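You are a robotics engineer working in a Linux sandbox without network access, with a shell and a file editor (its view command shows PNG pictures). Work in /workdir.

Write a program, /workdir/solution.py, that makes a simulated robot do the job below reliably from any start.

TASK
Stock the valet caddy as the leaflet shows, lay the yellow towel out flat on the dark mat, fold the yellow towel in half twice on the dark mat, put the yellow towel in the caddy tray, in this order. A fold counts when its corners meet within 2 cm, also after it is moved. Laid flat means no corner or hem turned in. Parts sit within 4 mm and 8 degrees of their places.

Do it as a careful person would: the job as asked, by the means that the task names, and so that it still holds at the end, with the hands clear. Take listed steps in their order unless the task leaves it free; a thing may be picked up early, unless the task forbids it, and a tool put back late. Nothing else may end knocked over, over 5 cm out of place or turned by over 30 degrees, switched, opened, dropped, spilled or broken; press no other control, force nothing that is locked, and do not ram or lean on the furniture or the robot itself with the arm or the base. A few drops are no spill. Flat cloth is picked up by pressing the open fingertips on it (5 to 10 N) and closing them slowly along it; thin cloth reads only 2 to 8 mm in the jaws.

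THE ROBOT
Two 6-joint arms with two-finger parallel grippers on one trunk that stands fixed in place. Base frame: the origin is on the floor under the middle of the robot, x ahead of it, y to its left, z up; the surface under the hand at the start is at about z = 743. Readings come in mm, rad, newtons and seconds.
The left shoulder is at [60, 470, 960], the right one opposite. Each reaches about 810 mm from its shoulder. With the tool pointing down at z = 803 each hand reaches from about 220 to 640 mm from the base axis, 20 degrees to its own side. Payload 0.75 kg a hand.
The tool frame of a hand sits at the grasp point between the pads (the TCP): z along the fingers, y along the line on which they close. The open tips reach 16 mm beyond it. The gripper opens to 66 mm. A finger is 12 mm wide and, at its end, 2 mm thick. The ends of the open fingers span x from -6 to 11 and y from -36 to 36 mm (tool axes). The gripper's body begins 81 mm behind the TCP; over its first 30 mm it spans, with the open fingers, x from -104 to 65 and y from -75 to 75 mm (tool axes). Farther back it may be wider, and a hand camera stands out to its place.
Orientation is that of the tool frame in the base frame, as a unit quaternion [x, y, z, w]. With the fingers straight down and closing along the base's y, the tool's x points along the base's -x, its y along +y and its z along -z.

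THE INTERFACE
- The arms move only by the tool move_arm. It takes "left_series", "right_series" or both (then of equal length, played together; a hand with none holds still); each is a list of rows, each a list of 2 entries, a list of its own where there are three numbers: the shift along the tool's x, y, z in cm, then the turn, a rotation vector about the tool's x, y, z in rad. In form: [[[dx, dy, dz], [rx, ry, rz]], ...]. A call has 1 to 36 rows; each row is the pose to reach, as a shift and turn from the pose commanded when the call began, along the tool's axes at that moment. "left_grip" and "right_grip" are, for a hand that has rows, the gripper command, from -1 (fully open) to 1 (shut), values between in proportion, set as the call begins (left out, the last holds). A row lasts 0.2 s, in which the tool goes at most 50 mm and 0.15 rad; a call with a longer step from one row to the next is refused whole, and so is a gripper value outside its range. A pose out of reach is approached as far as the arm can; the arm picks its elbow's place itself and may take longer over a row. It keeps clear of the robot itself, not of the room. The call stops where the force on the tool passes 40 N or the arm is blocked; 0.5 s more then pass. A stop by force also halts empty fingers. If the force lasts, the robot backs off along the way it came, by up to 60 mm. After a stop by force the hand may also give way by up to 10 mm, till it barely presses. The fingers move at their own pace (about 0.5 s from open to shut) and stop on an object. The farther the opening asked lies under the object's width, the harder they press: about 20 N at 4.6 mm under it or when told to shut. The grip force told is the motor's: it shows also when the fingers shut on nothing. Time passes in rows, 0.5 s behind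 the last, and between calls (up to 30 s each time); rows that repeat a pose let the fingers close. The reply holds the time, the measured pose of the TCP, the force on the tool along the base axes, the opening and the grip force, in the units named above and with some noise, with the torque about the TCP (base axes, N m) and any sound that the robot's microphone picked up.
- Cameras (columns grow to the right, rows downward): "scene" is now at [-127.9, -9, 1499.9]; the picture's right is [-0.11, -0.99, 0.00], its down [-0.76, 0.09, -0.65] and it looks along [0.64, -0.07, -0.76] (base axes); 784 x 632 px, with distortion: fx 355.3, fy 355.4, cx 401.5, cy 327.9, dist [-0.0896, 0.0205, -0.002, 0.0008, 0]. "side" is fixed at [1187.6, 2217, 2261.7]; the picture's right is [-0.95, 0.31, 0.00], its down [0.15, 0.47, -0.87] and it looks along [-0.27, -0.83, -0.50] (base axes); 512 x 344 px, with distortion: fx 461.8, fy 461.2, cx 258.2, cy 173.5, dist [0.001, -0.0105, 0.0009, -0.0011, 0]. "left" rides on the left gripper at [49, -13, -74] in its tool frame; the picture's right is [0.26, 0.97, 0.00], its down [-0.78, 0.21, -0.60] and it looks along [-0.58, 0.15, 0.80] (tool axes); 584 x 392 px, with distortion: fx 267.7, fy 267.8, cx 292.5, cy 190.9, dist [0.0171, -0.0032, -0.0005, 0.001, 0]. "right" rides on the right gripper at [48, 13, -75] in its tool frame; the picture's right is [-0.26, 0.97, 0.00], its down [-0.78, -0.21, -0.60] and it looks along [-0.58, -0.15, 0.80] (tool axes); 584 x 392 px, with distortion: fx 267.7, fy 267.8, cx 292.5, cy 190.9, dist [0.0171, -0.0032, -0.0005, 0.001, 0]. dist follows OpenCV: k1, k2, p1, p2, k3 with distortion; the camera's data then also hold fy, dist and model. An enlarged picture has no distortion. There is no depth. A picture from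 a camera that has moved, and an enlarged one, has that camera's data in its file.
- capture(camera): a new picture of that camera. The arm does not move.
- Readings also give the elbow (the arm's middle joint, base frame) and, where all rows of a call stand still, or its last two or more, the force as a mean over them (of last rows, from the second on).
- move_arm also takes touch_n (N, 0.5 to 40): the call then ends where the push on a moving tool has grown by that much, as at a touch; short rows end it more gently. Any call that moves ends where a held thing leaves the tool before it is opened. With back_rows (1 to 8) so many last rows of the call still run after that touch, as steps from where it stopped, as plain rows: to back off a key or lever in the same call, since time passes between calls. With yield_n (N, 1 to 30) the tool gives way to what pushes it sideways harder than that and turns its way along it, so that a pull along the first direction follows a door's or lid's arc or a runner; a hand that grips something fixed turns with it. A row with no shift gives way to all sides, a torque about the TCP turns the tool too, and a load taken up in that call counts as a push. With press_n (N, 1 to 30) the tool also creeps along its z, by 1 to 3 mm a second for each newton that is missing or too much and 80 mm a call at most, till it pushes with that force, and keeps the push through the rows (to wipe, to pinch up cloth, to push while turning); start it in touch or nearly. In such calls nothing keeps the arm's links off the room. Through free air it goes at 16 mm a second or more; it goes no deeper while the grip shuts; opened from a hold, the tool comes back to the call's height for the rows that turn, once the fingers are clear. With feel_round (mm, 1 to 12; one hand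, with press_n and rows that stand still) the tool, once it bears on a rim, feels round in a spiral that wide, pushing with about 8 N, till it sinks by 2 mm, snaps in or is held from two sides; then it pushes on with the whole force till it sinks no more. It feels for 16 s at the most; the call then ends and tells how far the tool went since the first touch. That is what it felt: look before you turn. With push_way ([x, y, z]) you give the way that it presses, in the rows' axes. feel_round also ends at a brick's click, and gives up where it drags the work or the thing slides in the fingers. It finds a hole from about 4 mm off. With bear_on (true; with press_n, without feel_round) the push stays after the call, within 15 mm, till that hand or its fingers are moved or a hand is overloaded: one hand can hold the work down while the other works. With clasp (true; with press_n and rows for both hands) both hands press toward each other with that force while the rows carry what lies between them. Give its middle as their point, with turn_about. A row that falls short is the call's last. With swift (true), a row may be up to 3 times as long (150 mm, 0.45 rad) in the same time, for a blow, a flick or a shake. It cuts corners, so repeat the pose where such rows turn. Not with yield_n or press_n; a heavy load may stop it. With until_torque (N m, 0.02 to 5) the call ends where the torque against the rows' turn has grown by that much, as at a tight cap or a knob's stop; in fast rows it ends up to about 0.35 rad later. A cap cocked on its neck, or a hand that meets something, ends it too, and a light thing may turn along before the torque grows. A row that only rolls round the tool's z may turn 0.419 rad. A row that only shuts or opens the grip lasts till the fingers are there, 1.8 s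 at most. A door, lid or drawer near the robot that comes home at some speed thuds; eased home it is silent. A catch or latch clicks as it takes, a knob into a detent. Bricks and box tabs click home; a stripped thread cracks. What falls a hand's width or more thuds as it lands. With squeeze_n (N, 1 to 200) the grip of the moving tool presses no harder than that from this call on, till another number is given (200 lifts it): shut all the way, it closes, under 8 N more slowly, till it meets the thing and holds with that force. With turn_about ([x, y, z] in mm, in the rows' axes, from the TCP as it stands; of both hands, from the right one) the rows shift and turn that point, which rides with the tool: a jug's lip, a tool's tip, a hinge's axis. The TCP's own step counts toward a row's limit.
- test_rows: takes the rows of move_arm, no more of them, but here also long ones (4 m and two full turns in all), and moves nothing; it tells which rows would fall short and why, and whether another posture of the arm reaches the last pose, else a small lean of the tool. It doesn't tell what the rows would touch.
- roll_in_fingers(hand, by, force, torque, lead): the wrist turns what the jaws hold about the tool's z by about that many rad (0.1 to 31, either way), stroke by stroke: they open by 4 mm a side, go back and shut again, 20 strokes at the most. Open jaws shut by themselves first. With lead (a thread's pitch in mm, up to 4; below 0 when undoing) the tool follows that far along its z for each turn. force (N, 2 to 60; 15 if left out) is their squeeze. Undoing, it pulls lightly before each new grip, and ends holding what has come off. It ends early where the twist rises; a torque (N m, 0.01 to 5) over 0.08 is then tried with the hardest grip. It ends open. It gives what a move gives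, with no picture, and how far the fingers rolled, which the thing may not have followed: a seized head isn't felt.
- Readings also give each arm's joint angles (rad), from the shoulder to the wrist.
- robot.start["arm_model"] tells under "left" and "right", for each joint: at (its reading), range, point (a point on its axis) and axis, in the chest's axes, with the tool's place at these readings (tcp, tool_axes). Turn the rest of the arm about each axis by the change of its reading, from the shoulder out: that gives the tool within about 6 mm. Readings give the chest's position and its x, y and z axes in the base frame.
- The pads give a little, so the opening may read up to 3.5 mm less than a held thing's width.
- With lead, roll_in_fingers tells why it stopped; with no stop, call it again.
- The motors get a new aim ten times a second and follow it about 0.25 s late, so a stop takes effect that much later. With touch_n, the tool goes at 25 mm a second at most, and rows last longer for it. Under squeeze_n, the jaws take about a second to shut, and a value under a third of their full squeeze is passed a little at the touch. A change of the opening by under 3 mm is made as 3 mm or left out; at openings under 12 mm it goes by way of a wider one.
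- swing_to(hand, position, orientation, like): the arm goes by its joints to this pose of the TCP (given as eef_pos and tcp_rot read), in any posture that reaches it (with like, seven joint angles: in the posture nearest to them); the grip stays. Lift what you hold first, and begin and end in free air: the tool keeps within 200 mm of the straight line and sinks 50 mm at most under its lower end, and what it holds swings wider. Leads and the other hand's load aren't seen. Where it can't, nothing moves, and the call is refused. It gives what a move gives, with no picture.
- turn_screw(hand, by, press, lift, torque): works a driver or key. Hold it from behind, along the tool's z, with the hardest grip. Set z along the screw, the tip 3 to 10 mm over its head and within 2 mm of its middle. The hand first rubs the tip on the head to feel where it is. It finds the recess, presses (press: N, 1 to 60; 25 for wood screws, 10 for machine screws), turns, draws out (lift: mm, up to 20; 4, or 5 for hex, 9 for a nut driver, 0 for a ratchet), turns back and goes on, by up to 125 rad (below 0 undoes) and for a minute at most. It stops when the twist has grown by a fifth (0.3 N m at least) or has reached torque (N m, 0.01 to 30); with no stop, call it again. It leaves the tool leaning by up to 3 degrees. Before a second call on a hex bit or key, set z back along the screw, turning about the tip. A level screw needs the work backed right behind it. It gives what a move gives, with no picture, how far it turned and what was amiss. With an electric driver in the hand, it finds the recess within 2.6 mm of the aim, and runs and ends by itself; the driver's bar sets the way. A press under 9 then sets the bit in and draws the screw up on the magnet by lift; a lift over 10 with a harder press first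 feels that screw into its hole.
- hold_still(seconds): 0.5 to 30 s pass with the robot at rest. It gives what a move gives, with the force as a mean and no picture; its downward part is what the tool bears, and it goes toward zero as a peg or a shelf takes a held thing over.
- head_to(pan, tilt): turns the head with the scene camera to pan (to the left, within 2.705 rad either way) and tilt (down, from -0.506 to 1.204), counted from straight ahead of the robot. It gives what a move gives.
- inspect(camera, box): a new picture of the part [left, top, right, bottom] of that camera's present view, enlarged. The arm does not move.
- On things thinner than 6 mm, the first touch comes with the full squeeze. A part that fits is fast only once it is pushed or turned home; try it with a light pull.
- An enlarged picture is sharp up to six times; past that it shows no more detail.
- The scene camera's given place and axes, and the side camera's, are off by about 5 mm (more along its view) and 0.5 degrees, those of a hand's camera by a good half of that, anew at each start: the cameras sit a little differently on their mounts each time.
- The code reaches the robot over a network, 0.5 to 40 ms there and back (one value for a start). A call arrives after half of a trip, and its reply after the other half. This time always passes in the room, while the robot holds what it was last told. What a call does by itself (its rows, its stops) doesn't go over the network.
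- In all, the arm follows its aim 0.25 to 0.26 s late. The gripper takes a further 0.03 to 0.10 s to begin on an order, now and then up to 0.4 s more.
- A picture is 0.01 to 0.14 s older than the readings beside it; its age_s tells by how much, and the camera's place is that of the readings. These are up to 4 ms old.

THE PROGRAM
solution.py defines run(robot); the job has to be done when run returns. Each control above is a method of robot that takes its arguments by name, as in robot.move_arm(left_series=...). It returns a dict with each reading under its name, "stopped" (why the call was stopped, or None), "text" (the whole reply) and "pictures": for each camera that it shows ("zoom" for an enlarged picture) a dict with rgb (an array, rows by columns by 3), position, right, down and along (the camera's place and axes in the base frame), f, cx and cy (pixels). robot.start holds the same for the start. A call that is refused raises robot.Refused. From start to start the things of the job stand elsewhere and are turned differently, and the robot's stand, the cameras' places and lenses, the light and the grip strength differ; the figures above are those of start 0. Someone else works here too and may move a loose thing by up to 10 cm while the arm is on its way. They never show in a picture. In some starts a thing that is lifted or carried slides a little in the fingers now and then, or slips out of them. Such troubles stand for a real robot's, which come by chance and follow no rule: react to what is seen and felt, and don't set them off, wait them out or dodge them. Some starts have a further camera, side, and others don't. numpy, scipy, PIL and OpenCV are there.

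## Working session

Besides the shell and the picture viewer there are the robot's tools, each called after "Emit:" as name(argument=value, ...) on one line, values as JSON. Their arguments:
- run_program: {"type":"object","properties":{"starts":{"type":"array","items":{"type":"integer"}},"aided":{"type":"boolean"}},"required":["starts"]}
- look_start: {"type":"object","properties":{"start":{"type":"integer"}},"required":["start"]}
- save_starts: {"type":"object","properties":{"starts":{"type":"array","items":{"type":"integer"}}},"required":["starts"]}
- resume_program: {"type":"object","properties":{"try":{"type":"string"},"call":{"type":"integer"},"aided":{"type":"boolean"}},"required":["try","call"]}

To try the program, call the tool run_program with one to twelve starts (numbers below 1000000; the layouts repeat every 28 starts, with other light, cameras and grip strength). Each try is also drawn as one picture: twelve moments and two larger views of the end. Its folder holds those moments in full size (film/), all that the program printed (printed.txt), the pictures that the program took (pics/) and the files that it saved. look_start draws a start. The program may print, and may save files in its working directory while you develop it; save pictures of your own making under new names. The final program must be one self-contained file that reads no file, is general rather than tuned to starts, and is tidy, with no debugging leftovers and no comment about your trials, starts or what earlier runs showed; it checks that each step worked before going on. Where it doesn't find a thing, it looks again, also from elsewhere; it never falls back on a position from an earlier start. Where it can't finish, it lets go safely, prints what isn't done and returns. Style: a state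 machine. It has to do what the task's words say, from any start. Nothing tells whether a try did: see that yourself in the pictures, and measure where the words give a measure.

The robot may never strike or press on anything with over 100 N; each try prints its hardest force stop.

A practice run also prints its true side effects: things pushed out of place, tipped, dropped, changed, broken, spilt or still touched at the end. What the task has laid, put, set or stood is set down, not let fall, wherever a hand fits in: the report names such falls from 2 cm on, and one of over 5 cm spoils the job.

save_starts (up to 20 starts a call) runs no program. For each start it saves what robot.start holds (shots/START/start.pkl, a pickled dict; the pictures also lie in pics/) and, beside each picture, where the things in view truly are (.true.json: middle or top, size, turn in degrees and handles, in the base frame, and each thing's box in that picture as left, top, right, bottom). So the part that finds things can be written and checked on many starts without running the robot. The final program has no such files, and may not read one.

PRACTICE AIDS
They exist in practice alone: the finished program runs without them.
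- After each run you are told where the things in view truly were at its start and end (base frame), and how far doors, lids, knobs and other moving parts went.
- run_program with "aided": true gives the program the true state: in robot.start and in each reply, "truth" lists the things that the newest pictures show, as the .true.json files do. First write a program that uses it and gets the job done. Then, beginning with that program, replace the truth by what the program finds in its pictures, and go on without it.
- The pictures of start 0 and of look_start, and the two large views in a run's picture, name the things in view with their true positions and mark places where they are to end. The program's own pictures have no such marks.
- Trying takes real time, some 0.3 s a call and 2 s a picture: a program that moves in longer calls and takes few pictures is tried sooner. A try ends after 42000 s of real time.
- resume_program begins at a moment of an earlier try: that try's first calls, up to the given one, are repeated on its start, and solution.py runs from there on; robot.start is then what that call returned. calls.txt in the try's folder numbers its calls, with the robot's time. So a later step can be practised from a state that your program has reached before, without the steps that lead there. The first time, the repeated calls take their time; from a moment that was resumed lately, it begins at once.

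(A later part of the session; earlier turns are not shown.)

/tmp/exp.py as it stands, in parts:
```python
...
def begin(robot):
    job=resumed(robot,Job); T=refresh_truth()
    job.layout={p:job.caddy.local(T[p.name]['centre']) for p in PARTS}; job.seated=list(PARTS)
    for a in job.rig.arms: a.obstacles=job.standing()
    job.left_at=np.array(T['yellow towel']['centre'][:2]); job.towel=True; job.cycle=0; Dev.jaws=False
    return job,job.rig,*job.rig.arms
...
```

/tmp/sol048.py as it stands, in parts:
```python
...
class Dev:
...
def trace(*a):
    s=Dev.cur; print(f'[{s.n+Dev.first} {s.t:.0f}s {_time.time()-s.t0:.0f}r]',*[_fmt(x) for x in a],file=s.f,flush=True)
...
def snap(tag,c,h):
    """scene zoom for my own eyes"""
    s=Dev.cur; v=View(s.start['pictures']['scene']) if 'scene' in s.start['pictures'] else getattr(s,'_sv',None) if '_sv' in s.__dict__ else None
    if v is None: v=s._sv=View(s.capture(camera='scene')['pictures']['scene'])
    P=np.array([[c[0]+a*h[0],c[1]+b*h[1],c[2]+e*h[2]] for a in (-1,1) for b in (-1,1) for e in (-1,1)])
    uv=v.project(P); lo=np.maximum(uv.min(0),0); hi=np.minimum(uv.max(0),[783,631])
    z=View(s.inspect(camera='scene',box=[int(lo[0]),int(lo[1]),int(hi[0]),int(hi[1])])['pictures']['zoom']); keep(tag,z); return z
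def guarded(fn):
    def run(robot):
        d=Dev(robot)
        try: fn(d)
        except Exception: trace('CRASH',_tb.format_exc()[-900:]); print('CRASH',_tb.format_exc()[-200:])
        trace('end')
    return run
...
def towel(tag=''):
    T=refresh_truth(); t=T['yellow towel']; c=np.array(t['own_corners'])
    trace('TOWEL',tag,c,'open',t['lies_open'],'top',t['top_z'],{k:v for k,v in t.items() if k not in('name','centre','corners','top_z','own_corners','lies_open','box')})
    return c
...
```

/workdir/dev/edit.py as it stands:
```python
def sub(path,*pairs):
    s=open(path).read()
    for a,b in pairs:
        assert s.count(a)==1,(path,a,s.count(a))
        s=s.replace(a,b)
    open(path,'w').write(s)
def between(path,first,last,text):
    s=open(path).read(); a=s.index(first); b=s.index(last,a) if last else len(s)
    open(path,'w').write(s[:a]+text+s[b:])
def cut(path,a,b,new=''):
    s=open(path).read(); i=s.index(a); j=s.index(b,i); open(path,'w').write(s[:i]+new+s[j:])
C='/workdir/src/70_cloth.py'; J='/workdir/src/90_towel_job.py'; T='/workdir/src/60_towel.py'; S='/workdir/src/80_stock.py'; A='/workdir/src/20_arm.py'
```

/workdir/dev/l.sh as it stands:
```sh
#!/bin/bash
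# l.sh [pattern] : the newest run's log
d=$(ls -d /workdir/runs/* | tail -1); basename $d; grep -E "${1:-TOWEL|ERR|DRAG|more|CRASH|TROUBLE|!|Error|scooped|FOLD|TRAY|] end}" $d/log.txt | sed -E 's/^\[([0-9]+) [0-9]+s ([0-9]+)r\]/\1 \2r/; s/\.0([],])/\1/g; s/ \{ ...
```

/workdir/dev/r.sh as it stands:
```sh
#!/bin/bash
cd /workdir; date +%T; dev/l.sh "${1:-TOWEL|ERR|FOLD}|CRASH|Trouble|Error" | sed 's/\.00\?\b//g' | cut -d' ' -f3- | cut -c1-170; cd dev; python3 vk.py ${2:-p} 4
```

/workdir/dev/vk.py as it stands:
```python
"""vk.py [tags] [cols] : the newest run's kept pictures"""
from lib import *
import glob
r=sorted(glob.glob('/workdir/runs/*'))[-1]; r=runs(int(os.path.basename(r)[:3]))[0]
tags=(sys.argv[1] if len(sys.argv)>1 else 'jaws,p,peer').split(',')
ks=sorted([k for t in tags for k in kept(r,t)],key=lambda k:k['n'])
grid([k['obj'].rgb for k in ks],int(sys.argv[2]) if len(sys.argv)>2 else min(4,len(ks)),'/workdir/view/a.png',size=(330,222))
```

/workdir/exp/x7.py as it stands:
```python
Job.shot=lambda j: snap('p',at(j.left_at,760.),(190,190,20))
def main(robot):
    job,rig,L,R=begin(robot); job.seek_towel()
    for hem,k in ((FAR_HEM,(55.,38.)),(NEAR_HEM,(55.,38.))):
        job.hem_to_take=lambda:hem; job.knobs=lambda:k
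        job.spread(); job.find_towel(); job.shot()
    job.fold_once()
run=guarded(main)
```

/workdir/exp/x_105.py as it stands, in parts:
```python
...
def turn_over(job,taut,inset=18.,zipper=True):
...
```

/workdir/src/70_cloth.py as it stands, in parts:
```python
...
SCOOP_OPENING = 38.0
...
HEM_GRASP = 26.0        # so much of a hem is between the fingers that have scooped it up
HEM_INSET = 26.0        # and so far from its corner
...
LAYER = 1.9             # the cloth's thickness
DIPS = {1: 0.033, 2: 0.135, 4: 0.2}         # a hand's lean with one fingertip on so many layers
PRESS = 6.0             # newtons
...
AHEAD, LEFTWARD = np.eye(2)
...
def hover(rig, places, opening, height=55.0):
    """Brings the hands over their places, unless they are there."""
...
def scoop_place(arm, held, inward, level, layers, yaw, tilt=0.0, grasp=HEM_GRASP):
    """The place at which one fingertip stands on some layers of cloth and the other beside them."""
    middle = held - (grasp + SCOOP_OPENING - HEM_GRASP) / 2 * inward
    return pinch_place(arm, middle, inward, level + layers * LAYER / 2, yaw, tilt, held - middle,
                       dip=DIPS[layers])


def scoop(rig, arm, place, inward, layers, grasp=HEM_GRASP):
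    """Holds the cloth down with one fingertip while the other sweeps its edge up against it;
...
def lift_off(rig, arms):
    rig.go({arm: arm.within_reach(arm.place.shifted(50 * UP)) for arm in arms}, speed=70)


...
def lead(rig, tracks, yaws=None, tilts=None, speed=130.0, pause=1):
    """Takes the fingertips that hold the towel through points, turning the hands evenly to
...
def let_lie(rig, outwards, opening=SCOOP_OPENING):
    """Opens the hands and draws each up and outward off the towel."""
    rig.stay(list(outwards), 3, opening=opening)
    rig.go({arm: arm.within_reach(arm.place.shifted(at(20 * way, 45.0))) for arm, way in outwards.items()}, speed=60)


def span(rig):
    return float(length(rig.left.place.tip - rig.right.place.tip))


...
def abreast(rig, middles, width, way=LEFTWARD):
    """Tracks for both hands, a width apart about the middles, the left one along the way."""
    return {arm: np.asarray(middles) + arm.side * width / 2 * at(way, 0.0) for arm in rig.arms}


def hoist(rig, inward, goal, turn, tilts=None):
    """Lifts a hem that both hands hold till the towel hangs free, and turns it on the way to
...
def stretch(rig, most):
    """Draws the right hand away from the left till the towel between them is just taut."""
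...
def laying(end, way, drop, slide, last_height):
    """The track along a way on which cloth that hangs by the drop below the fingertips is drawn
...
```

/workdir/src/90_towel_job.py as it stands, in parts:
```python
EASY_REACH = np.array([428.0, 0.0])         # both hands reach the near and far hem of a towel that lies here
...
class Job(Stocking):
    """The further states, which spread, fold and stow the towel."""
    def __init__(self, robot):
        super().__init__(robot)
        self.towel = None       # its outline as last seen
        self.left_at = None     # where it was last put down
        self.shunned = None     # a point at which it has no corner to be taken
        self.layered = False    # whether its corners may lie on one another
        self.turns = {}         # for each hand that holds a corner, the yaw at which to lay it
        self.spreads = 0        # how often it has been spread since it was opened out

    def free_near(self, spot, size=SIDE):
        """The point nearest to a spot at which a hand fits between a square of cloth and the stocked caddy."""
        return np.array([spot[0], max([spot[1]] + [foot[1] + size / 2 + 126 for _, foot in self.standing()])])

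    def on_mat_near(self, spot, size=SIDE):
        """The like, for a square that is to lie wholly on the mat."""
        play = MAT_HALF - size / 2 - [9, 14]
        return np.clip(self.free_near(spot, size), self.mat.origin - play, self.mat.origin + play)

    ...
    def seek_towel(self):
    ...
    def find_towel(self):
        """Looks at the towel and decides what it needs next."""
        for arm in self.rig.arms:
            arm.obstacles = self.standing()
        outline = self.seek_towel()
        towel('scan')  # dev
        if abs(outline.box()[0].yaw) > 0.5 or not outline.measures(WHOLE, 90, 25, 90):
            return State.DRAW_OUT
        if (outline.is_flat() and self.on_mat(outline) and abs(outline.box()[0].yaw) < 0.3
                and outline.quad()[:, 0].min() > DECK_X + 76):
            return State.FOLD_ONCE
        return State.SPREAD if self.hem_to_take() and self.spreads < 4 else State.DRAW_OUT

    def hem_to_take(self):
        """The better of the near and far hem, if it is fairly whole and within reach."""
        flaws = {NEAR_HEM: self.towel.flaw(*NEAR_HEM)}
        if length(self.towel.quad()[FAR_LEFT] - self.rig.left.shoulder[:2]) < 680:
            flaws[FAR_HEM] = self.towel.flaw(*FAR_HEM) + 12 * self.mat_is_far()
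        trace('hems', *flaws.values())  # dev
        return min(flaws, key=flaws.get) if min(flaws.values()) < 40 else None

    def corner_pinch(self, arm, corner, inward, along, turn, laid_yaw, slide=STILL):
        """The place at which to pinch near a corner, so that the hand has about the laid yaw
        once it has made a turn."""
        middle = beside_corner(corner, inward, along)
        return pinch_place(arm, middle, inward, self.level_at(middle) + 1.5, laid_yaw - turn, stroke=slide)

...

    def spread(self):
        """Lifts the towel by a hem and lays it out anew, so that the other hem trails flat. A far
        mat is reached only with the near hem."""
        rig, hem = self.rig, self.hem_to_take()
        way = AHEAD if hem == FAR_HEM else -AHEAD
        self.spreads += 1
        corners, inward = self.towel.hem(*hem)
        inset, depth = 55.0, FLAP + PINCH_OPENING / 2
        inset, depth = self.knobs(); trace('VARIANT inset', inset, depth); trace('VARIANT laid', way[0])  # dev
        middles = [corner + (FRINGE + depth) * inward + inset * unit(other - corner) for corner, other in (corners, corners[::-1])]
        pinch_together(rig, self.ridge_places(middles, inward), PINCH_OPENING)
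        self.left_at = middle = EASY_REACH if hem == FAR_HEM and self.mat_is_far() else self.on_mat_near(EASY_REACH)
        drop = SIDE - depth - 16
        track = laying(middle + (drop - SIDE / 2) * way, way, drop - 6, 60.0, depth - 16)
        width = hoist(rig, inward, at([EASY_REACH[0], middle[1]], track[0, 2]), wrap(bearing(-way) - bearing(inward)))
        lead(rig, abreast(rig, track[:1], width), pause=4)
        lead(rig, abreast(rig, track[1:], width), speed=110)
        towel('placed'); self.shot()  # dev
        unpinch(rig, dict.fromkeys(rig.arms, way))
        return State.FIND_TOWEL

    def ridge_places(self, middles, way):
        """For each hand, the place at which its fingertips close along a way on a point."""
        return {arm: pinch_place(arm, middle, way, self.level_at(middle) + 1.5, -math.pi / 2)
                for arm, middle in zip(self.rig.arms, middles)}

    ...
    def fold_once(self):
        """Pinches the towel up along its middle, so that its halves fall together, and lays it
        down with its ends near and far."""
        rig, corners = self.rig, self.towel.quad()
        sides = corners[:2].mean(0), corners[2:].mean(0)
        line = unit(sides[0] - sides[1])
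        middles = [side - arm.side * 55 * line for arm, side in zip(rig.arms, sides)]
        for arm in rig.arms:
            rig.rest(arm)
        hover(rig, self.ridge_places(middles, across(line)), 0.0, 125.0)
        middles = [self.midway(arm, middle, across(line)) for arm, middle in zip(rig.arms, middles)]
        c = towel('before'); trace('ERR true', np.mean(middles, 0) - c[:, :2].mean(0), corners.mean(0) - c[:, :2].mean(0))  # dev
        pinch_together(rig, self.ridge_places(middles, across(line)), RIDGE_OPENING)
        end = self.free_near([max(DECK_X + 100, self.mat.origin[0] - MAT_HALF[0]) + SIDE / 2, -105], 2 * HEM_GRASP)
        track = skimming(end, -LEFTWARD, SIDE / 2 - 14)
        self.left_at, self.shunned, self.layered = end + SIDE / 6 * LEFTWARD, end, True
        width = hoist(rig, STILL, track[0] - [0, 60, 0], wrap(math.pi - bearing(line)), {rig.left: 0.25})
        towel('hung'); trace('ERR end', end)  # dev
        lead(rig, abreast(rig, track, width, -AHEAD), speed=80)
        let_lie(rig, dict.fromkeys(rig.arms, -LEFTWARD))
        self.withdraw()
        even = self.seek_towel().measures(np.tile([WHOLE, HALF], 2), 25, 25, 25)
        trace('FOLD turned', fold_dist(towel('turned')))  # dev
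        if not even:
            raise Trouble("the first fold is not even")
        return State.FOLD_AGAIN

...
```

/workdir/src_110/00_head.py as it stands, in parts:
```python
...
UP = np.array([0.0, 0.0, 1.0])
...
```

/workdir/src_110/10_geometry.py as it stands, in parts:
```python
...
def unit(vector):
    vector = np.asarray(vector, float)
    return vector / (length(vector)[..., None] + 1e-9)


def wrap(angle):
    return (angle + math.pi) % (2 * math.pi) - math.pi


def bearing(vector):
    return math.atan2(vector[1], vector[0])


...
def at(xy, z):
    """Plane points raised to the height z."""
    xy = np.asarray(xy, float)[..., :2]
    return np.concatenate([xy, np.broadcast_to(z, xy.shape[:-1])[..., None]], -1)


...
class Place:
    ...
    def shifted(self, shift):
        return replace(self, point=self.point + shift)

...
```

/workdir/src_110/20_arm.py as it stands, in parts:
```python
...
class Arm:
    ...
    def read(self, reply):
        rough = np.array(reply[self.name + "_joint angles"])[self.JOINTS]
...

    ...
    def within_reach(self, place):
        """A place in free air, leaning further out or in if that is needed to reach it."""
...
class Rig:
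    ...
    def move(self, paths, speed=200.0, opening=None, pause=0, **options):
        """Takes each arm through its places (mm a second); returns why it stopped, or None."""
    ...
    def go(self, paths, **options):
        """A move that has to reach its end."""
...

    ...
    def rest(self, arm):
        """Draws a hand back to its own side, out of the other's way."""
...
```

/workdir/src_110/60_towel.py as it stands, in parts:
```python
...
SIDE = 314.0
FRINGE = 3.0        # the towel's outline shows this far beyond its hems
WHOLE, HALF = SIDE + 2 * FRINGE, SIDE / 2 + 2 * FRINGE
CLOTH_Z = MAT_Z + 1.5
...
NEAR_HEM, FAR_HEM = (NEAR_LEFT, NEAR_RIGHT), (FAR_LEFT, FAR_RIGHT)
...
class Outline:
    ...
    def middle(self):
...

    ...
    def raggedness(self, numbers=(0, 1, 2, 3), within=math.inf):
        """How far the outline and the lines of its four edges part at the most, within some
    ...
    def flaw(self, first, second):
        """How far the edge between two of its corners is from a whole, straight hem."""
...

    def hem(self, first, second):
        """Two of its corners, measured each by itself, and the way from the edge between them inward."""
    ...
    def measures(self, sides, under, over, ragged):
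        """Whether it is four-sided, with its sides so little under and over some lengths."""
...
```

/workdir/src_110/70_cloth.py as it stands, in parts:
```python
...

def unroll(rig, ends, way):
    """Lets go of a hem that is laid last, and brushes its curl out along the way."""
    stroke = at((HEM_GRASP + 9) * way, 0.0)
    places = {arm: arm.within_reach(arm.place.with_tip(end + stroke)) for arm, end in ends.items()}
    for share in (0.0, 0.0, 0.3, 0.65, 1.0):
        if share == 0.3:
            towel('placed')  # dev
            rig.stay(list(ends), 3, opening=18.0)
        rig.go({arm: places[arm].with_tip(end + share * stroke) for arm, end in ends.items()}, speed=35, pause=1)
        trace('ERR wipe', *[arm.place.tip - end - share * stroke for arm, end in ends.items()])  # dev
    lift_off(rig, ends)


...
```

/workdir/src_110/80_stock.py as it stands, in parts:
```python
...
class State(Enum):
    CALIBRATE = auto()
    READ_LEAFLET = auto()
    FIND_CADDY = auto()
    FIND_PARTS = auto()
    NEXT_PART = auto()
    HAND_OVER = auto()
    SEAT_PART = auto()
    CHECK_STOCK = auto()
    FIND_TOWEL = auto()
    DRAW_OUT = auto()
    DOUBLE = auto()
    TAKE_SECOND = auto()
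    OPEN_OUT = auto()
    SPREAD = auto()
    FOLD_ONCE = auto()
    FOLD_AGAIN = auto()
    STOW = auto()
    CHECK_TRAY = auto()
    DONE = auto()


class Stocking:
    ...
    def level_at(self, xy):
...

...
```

```bash
cd /workdir; for r in 098 099 100 101 102 103 104 105; do echo "--$r"; grep -h "TOWEL\|scooped" runs/${r}_*/log.txt | head -9 | sed 's/\.0\b//g; s/{}//' | cut -d' ' -f4- | cut -c1-120; done; cat exp/x_105.py | cut -c1-250 | sed -n 8,60p
```

```text
--098
TOWEL held [[580,174,749],[582,-135,757],[275,-127,744],[265,162,744]] open 0.97 top 764.00 
--099
TOWEL held [[578,175,748],[577,-135,757],[271,-118,744],[264,148,744]] open 0.95 top 768.00 
TOWEL low [[542,167,747],[557,-131,756],[281,-113,745],[290,121,744]] open 0.83 top 774.00 
TOWEL landed [[542,167,747],[557,-131,756],[280,-116,744],[287,120,743]] open 0.83 top 773.00 
TOWEL end [[542,167,747],[557,-131,756],[280,-142,744],[292,148,744]] open 0.86 top 773.00 
TOWEL held [[542,167,746],[551,-130,756],[310,-142,757],[297,162,744]] open 0.78 top 776.00 
TOWEL low [[582,173,748],[576,-135,756],[355,-151,793],[349,157,786]] open 0.73 top 832.00 
TOWEL landed [[581,173,748],[576,-135,756],[380,-150,753],[359,155,749]] open 0.67 top 768.00 
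TOWEL end [[581,173,748],[576,-135,756],[302,-148,750],[290,155,744]] open 0.86 top 769.00 
--100
TOWEL held [[580,174,749],[580,-135,757],[296,-124,752],[291,143,756]] open 0.96 top 766.00 
TOWEL low [[592,165,747],[579,-145,756],[291,-123,753],[293,140,757]] open 0.95 top 767.00 
TOWEL opened [[592,165,748],[579,-145,756],[280,-133,744],[291,143,744]] open 0.95 top 757.00 
TOWEL end [[592,165,748],[579,-145,756],[275,-136,744],[288,146,744]] open 0.95 top 756.00 
TOWEL held [[591,165,747],[576,-146,756],[276,-119,754],[287,129,754]] open 0.91 top 767.00 
TOWEL low [[529,162,744],[547,-141,755],[271,-113,756],[278,132,757]] open 0.88 top 770.00 
TOWEL opened [[529,162,744],[547,-141,755],[266,-116,747],[279,143,755]] open 0.88 top 770.00 
TOWEL end [[529,162,744],[547,-141,755],[265,-119,749],[279,143,755]] open 0.89 top 770.00 
--101
TOWEL held [[579,174,749],[582,-135,757],[282,-127,745],[294,139,746]] open 0.94 top 774.00 
--102
  scooped [292.8,156.2] [-0.1,1.58] 2.50
  scooped [301.9,-131.2] [2.91,-0.99] 2.20
TOWEL low [[266,164,744],[270,-148,744],[557,-145,745],[558,165,744]] open 0.94 top 765.00 
TOWEL wiped [[268,164,744],[278,-150,744],[592,-137,746],[587,164,743]] open 0.97 top 755.00 
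TOWEL end [[268,164,744],[279,-150,744],[585,-138,755],[578,165,756]] open 0.97 top 756.00 
--103
--104
  scooped [294.5,119] [1.41,1.08] 2.20
  scooped [300.9,-94.2] [1.36,-3.78] 1.90
TOWEL low [[267,176,744],[269,-135,744],[566,-139,756],[527,149,745]] open 0.93 top 768.00 
TOWEL wiped [[267,176,744],[269,-135,744],[579,-137,745],[585,168,747]] open 0.98 top 754.00 
TOWEL end [[267,176,744],[269,-135,744],[578,-137,745],[583,168,751]] open 0.98 top 754.00 
TOWEL held [[272,176,744],[287,-134,746],[559,-143,745],[580,167,751]] open 0.93 top 760.00 
--105
TOWEL pinch [[562,178,750],[583,-132,757],[275,-143,744],[283,170,744]] open 0.94 top 761.00 
TOWEL pinch [[565,172,748],[555,-136,757],[307,-152,744],[281,161,744]] open 0.86 top 779.00 
TOWEL held [[565,172,748],[555,-136,757],[307,-152,744],[281,161,744]] open 0.86 top 779.00 
TOWEL hung [[288,64,770],[594,49,799],[598,30,790],[291,51,771]] open 0.09 top 938.00 
TOWEL laid [[296,48,751],[602,17,750],[593,-25,744],[298,46,747]] open 0.41 top 803.00 
TOWEL end [[295,48,751],[601,16,746],[593,-25,744],[298,46,747]] open 0.50 top 762.00 
  scooped [450.8,13.2] [-0.36,-3.08] 2.50
TOWEL held [[310,41,751],[590,17,756],[591,-20,744],[303,39,748]] open 0.45 top 775.00 
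TOWEL hung [[476,64,818],[538,42,818],[506,26,771],[492,48,792]] open 0.13 top 943.00 
def top_view(job,tag='end',h=180):
    job.rig.go({a:a.within_reach(Place(at([300,330*a.side],950.),a.place.yaw)) for a in job.rig.arms})
    c=towel(tag); trace('FOLD',fold_dist(c)); T=Dev.cur.T['yellow towel']; snap('p',at(np.array(T['centre']),750.),(h,h,10))
def pinch2(rig,places,opening):
    for arm in places: rig.rest(arm)
    hover(rig,places,opening)
    for arm,place in places.items():
        press_down(rig,arm,place,opening); a=arm.place.tip; close_on(rig,arm); trace('ERR pinch',a-place.tip,arm.place.tip-place.tip,arm.width)
def lift_fold(job,shift=0.,opening=44.,inset=50.,slide=30.):
    rig=job.rig; L,R=rig.arms; q=job.towel.quad(); mids=[(q[0]+q[1])/2,(q[2]+q[3])/2]; line=unit(mids[0]-mids[1]); inward=-across(line)
    places={a:pinch_place(a,m-a.side*inset*line+shift*inward,inward,CLOTH_Z,-math.pi/2) for a,m in zip(rig.arms,mids)}
    for arm in places: rig.rest(arm)
    hover(rig,places,opening)
    for arm,place in places.items():
        for o,f in ((54.,8.),(44.,9.),(62.,10.)):
            press_down(rig,arm,place,o); a=arm.place.tip; rig.press({arm:STILL},f,rows=4)
            rig.press({arm:STILL},f,rows=7,opening=0.,squeeze_n=16); trace('ERR pinch',o,a-place.tip,arm.place.tip-place.tip,arm.width,arm.force); towel('pinch')
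            if has_cloth(arm): break
    trace('ERR shut',*[a.place.tip-p.tip for a,p in places.items()],L.width,R.width); towel('held')
    end = job.free_near([DECK_X + 112 + SIDE / 2, min(-85, job.mat.origin[1] + MAT_HALF[1] - SIDE / 2 + 12)], 2 * HEM_GRASP)
    track = skimming(end, -LEFTWARD, SIDE / 2 - 26, 12.0,-30); job.left_at=end+SIDE/6*LEFTWARD
    width=hoist(rig,STILL,track[0],wrap(math.pi/2-bearing(inward)),{L:.25}); towel('hung'); snap('p', track[0] - 70 * UP, (170, 120, 80)); trace('ERR',L.width,R.width)
    lead(rig, abreast(rig, track[1:], width, -AHEAD), speed=70); towel('laid')
    let_lie(rig, dict.fromkeys(rig.arms, -LEFTWARD)); job.withdraw()
def relay(job,angle,flap,opening,inset,h0,pull,drag,extra=0.):
    rig=job.rig; corners,inward=job.towel.hem(NEAR_LEFT,NEAR_RIGHT); places={}; outs={}; ds={}
    for arm,c in zip(rig.arms,corners):
        along=-arm.side*across(inward); d=ds[arm]=math.cos(angle)*inward+math.sin(angle)*along; n=along if angle<.5 else inward
        places[arm]=pinch_place(arm,c+FRINGE*(inward+along)+(flap+opening/2)*d+inset*n,d,CLOTH_Z-.5*(flap<0),-arm.side*(math.pi/2-angle),dip=.033*(flap<0))
        outs[arm]=-math.cos(angle)*AHEAD+arm.side*math.sin(angle)*LEFTWARD; rig.rest(arm)
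    hover(rig,places,opening)
    for arm,place in places.items():
        press_down(rig,arm,place,opening); a=arm.place.tip; close_on(rig,arm,(opening/2+4)*ds[arm]); trace('ERR pinch',place.yaw,a-place.tip,arm.place.tip-place.tip,arm.width)
    towel('held')
    middle=job.on_mat_near(EASY_REACH); job.left_at=middle; g=(flap+opening)*math.cos(angle)+inset*(angle>1)
    track=laying(middle-(SIDE/2-g-drag)*AHEAD,-AHEAD,SIDE-g,50.,h0)
    width=hoist(rig,inward,at([EASY_REACH[0],middle[1]],track[0,2]),-bearing(inward))+extra
    lead(rig,abreast(rig,track[:1],width),pause=4); snap('p',at(between_hands(rig),930.),(40,170,170)); lead(rig,abreast(rig,track[1:],width),speed=110)
    see=lambda t:(towel(t),snap('p',at(between_hands(rig),760.),(70,180,30)))
    see('low')
    rig.go({a:a.place.with_tip(at(a.place.tip[:2],CLOTH_Z+6)) for a,w in outs.items()},speed=50,pause=1)
    for a in outs: land(rig,a)
    for o in np.linspace(0,opening,4)[1:]: rig.press({a:(opening/6+2)*w for a,w in outs.items()},PRESS,rows=4,opening=o)
    see('opened')
    if pull+drag: rig.press({a:pull*w-drag*AHEAD for a,w in outs.items()},PRESS-2,rows=4+int((pull+drag)/12)); trace('ERR',span(rig))
    lift_off(rig,outs)
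def skimming(end,way,drop,last,slide=0.):
    curve=[(-45-slide,drop+45),(-45-slide,drop+14),(45,drop-14),(0.7*drop,0.66*drop),(0.92*drop,0.33*drop),(drop,last)]
    return np.array([at(end+(run-drop)*way,MAT_Z+h) for run,h in curve])
def lift_fold2(job,mode,opening=44.,slide=0.,grasp=26.,low=18.):
    rig=job.rig; L,R=rig.arms; q=job.towel.quad(); mids=[(q[0]+q[1])/2,(q[2]+q[3])/2]; line=unit(mids[0]-mids[1]); inward=-across(line)
    places={L:scoop_place(L,mids[0]-(FRINGE+grasp)*line,-line,MAT_Z,2,0.,grasp=grasp),R:pinch_place(R,mids[1]+14*line,inward,MAT_Z+3,-math.pi/2,.3)}; tilts={R:-.3}
    trace('ERR apart',hands_apart(*places.values()),*mids)
```

```bash
cd /workdir; cat > /tmp/e.py <<'EOF'
import sys; sys.path.insert(0,'dev')
from edit import *
old=open('src_110/70_cloth.py').read(); un=old[old.index('def unroll('):old.index('def span(')]
sub(C,('def span(',un+'def span('),
('    rig.go({arm: arm.within_reach(arm.place.shifted(50 * UP)) for arm in arms}, speed=70)','    rig.move({arm: arm.within_reach(arm.place.shifted(60 * UP)) for arm in arms}, speed=70)'),
('DIPS = {1: 0.033, 2: 0.135, 4: 0.2}         #','DIPS = {0: -0.12, 1: 0.033, 2: 0.135, 4: 0.2}       #'))
cut(J,'        return State.SPREAD if self.hem_to_take()','    def corner_pinch(','''        if lipped and outline.measures(WHOLE, 32, 12, 24):
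            return State.TURN_BACK
        return State.SPREAD if outline.flaw(*NEAR_HEM) < 40 and self.spreads < 4 else State.DRAW_OUT

''')
sub(J,('''        outline = self.seek_towel()
        towel('scan')''','''        outline, lipped, self.lip = self.seek_towel(), self.lip, False
        towel('scan')'''),
('''        self.spreads = 0   ''','''        self.lip = False        # whether its far hem was left standing up
        self.inset = HEM_INSET  # how far from its corners that hem was held
        self.spreads = 0   '''),
('''        for arm in rig.arms:
            rig.rest(arm)
        hover(rig, self.ridge''','''        hover(rig, self.ridge'''))
sub(S,('    SPREAD = auto()\n','    SPREAD = auto()\n    TURN_BACK = auto()\n'))
cut(J,'    def spread(self):','    def ridge_places(','''    def turn_over(self, hem, depth, layers, middle):
        """Takes a hem with one fingertip of each hand standing so deep within it, on so many
        layers, and lays the towel out around a middle with that hem on the other side. Returns
        where the fingertips are to let go."""
        rig, way, places = self.rig, AHEAD if hem == NEAR_HEM else -AHEAD, {}
        corners, inward = self.towel.hem(*hem)
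        sweep, grasp = np.sign(depth) * inward, abs(depth)
        for arm, corner, other in zip(rig.arms, corners, corners[::-1]):
            held = corner + (FRINGE + depth) * inward + self.inset * unit(other - corner)
            places[arm] = scoop_place(arm, held, sweep, self.level_at(held), layers, -arm.side * math.pi / 2)
        hover(rig, places, SCOOP_OPENING)
        for arm, place in places.items():
            scoop(rig, arm, place, sweep, layers)
        self.left_at = middle
        track = laying(middle + (SIDE / 2 - grasp) * way, way, SIDE - grasp, 50.0, 10.0)
        width = hoist(rig, inward, at([EASY_REACH[0], middle[1]], track[0, 2]), wrap(bearing(way) - bearing(inward)))
        if self.knob('stretch', layers): width = stretch(rig, SIDE - self.inset)  # dev
        lead(rig, abreast(rig, track[:1], width), pause=4)
        lead(rig, abreast(rig, track[1:], width), speed=110)
        towel('placed'); self.shot()  # dev
        return abreast(rig, at(track[-1], CLOTH_Z + 5), width)

    def spread(self):
        """Turns the towel over by its near hem, so that what was tucked under comes to lie on top.
        The scooped hem keeps a crease and is left standing up as a lip."""
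        self.spreads += 1
        self.inset = 22.0 + min(self.towel.raggedness(NEAR_HEM, 60) / 2, 18)
        unroll(self.rig, self.turn_over(NEAR_HEM, HEM_GRASP, 1, self.free_near(EASY_REACH - 15 * AHEAD)), AHEAD)
        self.lip = True
        return State.FIND_TOWEL

    def turn_back(self):
        """Turns the towel over onto the mat by the lip, which bends the crease out of it."""
        self.turn_over(FAR_HEM, -8.0, 0, self.on_mat_near(EASY_REACH))
        let_lie(self.rig, dict.fromkeys(self.rig.arms, -AHEAD), 20.0)
        return State.FIND_TOWEL

''')
sub(C,("            towel('placed')  # dev\n",""),("        trace('ERR wipe', *[arm.place.tip - end - share * stroke for arm, end in ends.items()])  # dev\n",""))
open('exp/x7.py','w').write('''Job.shot=lambda j: snap('p',at(j.left_at,760.),(190,190,20))
Job.knob=lambda j,name,layers=0: layers==0
def main(robot):
    job,rig,L,R=begin(robot); job.seek_towel(); Dev.jaws=True
    job.spread(); trace('ERR',job.find_towel()); job.shot()
    job.turn_back(); trace('ERR',job.find_towel()); job.shot()
    job.fold_once()
run=guarded(main)
''')
sub('dev/vk.py',('size=(330,222)','size=(440,340)'))
EOF
python3 /tmp/e.py; dev/x.sh 094_start230 456 x7
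```

```text
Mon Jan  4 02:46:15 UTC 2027
```

Emit:
resume_program(try="094_start230", call=456, aided=true)

```text
start 230: the program ran to its end; ended at 952 s after 124 calls; force stops 0; side effects: none; picture: runs/112_start230/film.png
truly, at the start (base frame, mm): valet caddy middle [467.0, -399.0, 760.0], turned -69.0 degrees; glass cleaner bottle middle [425.0, 508.0, 800.0], turned -137.0 degrees; wax bottle middle [380.0, 303.0, 800.0], turned -114.0 degrees; wheel cleaner bottle middle [337.0, 534.0, 800.0], turned 111.0 degrees; touch-up paint stick middle [298.0, 329.0, 782.0], turned 84.0 degrees; lacquer stick middle [251.0, 454.0, 782.0], turned -164.0 degrees; door seal stick middle [250.0, 288.0, 782.0], turned 157.0 degrees; lock oil stick middle [332.0, 416.0, 782.0], turned 85.0 degrees; yellow towel middle [593.0, 409.0, 760.0], its own corners [[589.0, 421.0, 743.0], [666.0, 361.0, 750.0], [615.0, 404.0, 771.0], [452.0, 466.0, 741.0]], 27% lying open; dark mat top [435.0, 40.0, 743.0], turned -90.0 degrees; caddy tray top [411.0, -420.0, 744.0], turned -69.0 degrees; valet leaflet middle [758.0, -6.0, 873.0], turned -88.0 degrees
truly, at the end (base frame, mm): valet caddy middle [467.0, -399.0, 760.0], turned -69.0 degrees; glass cleaner bottle middle [562.0, -290.0, 808.0], turned -54.0 degrees; wax bottle middle [585.0, -354.0, 808.0], turned 159.0 degrees; wheel cleaner bottle middle [609.0, -419.0, 808.0], turned 43.0 degrees; touch-up paint stick middle [503.0, -303.0, 790.0], turned 38.0 degrees; lacquer stick middle [521.0, -351.0, 790.0], turned 162.0 degrees; door seal stick middle [540.0, -400.0, 790.0], turned 164.0 degrees; lock oil stick middle [557.0, -446.0, 790.0], turned 32.0 degrees; yellow towel middle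 [428.0, -41.0, 747.0], its own corners [[269.0, 35.0, 752.0], [579.0, 28.0, 758.0], [578.0, 32.0, 747.0], [285.0, 34.0, 749.0]], 49% lying open; dark mat top [435.0, 40.0, 743.0], turned -90.0 degrees; caddy tray top [411.0, -420.0, 744.0], turned -69.0 degrees; valet leaflet middle [758.0, -6.0, 873.0], turned -88.0 degrees
```

```bash
cd /workdir; dev/r.sh "TOWEL|ERR|FOLD|measures|scooped|stretch" p,jaws
```

```text
02:54:19
112_start230
  scooped [293.8,149.9] [1.48,-2.2] 2.50
  scooped [301,-125.7] [1.66,-3.53] 2.50
TOWEL placed [[247,152,744],[257,-159,744],[541,-156,744],[539,156,744]] open 0.93 top 762
TOWEL scan [[277,159,744],[279,-155,744],[578,-151,756],[578,152,757]] open 0.95 top 757
measures [426.8,0.4] -0 [-9.7,0.2,-14.8,-3.5] rag 9.79 area 1
measures [426.8,0.4] -0 [-9.7,0.2,-14.8,-3.5] rag 9.79 area 1
measures [426.8,0.4] -0 [-9.7,0.2,-14.8,-3.5] rag 9.79 area 1
ERR State.TURN_BACK
  scooped [591,139.4] [2.72,-2.85] 1.90
  scooped [588.9,-136.7] [0.86,-0.76] 1.90
  stretch 276.92 14.10
  stretch 280.19 14.85
  stretch 285.91 14
  stretch 288.81 16.61
  stretch 294.36 17.50
TOWEL placed [[579,154,750],[571,-157,755],[281,-157,766],[284,158,768]] open 0.94 top 768
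TOWEL scan [[579,154,750],[570,-157,756],[263,-148,744],[266,160,744]] open 1 top 756
measures [423.2,-0.6] -0.01 [1.02,-2.7,-3.4,-0.25] rag 8.05 area 1.04
measures [423.2,-0.6] -0.01 [1.02,-2.7,-3.4,-0.25] rag 8.05 area 1.04
ERR State.FOLD_ONCE
ERR midway [424,103.7] [52,80] [159.87,-161.73]
ERR midway [422.5,-104.8] [80,43] [159.36,-159.23]
TOWEL before [[579,154,750],[570,-157,756],[263,-148,744],[266,160,744]] open 1 top 756
ERR true [4.18,-2.83] [3.75,-2.83]
ERR landed [-1.23,0.82,0.36] [-2.24,-1.07,0.85]
ERR shut [-2.59,-0.73,0.35] [-3.19,0.57,0.48] [2.20,1.90]
TOWEL hung [[286,52,769],[578,12,780],[575,3,775],[299,37,766]] open 0.10 top 929
ERR end [427,-105]
measures [426.1,-38.8] 0.01 [-1.5,5.4,-5.1,-5.6] rag 7.42 area 0.53
TOWEL turned [[269,35,752],[579,28,758],[578,32,747],[285,34,749]] open 0.49 top 760
FOLD turned [310,309,16,12,294,293]
```

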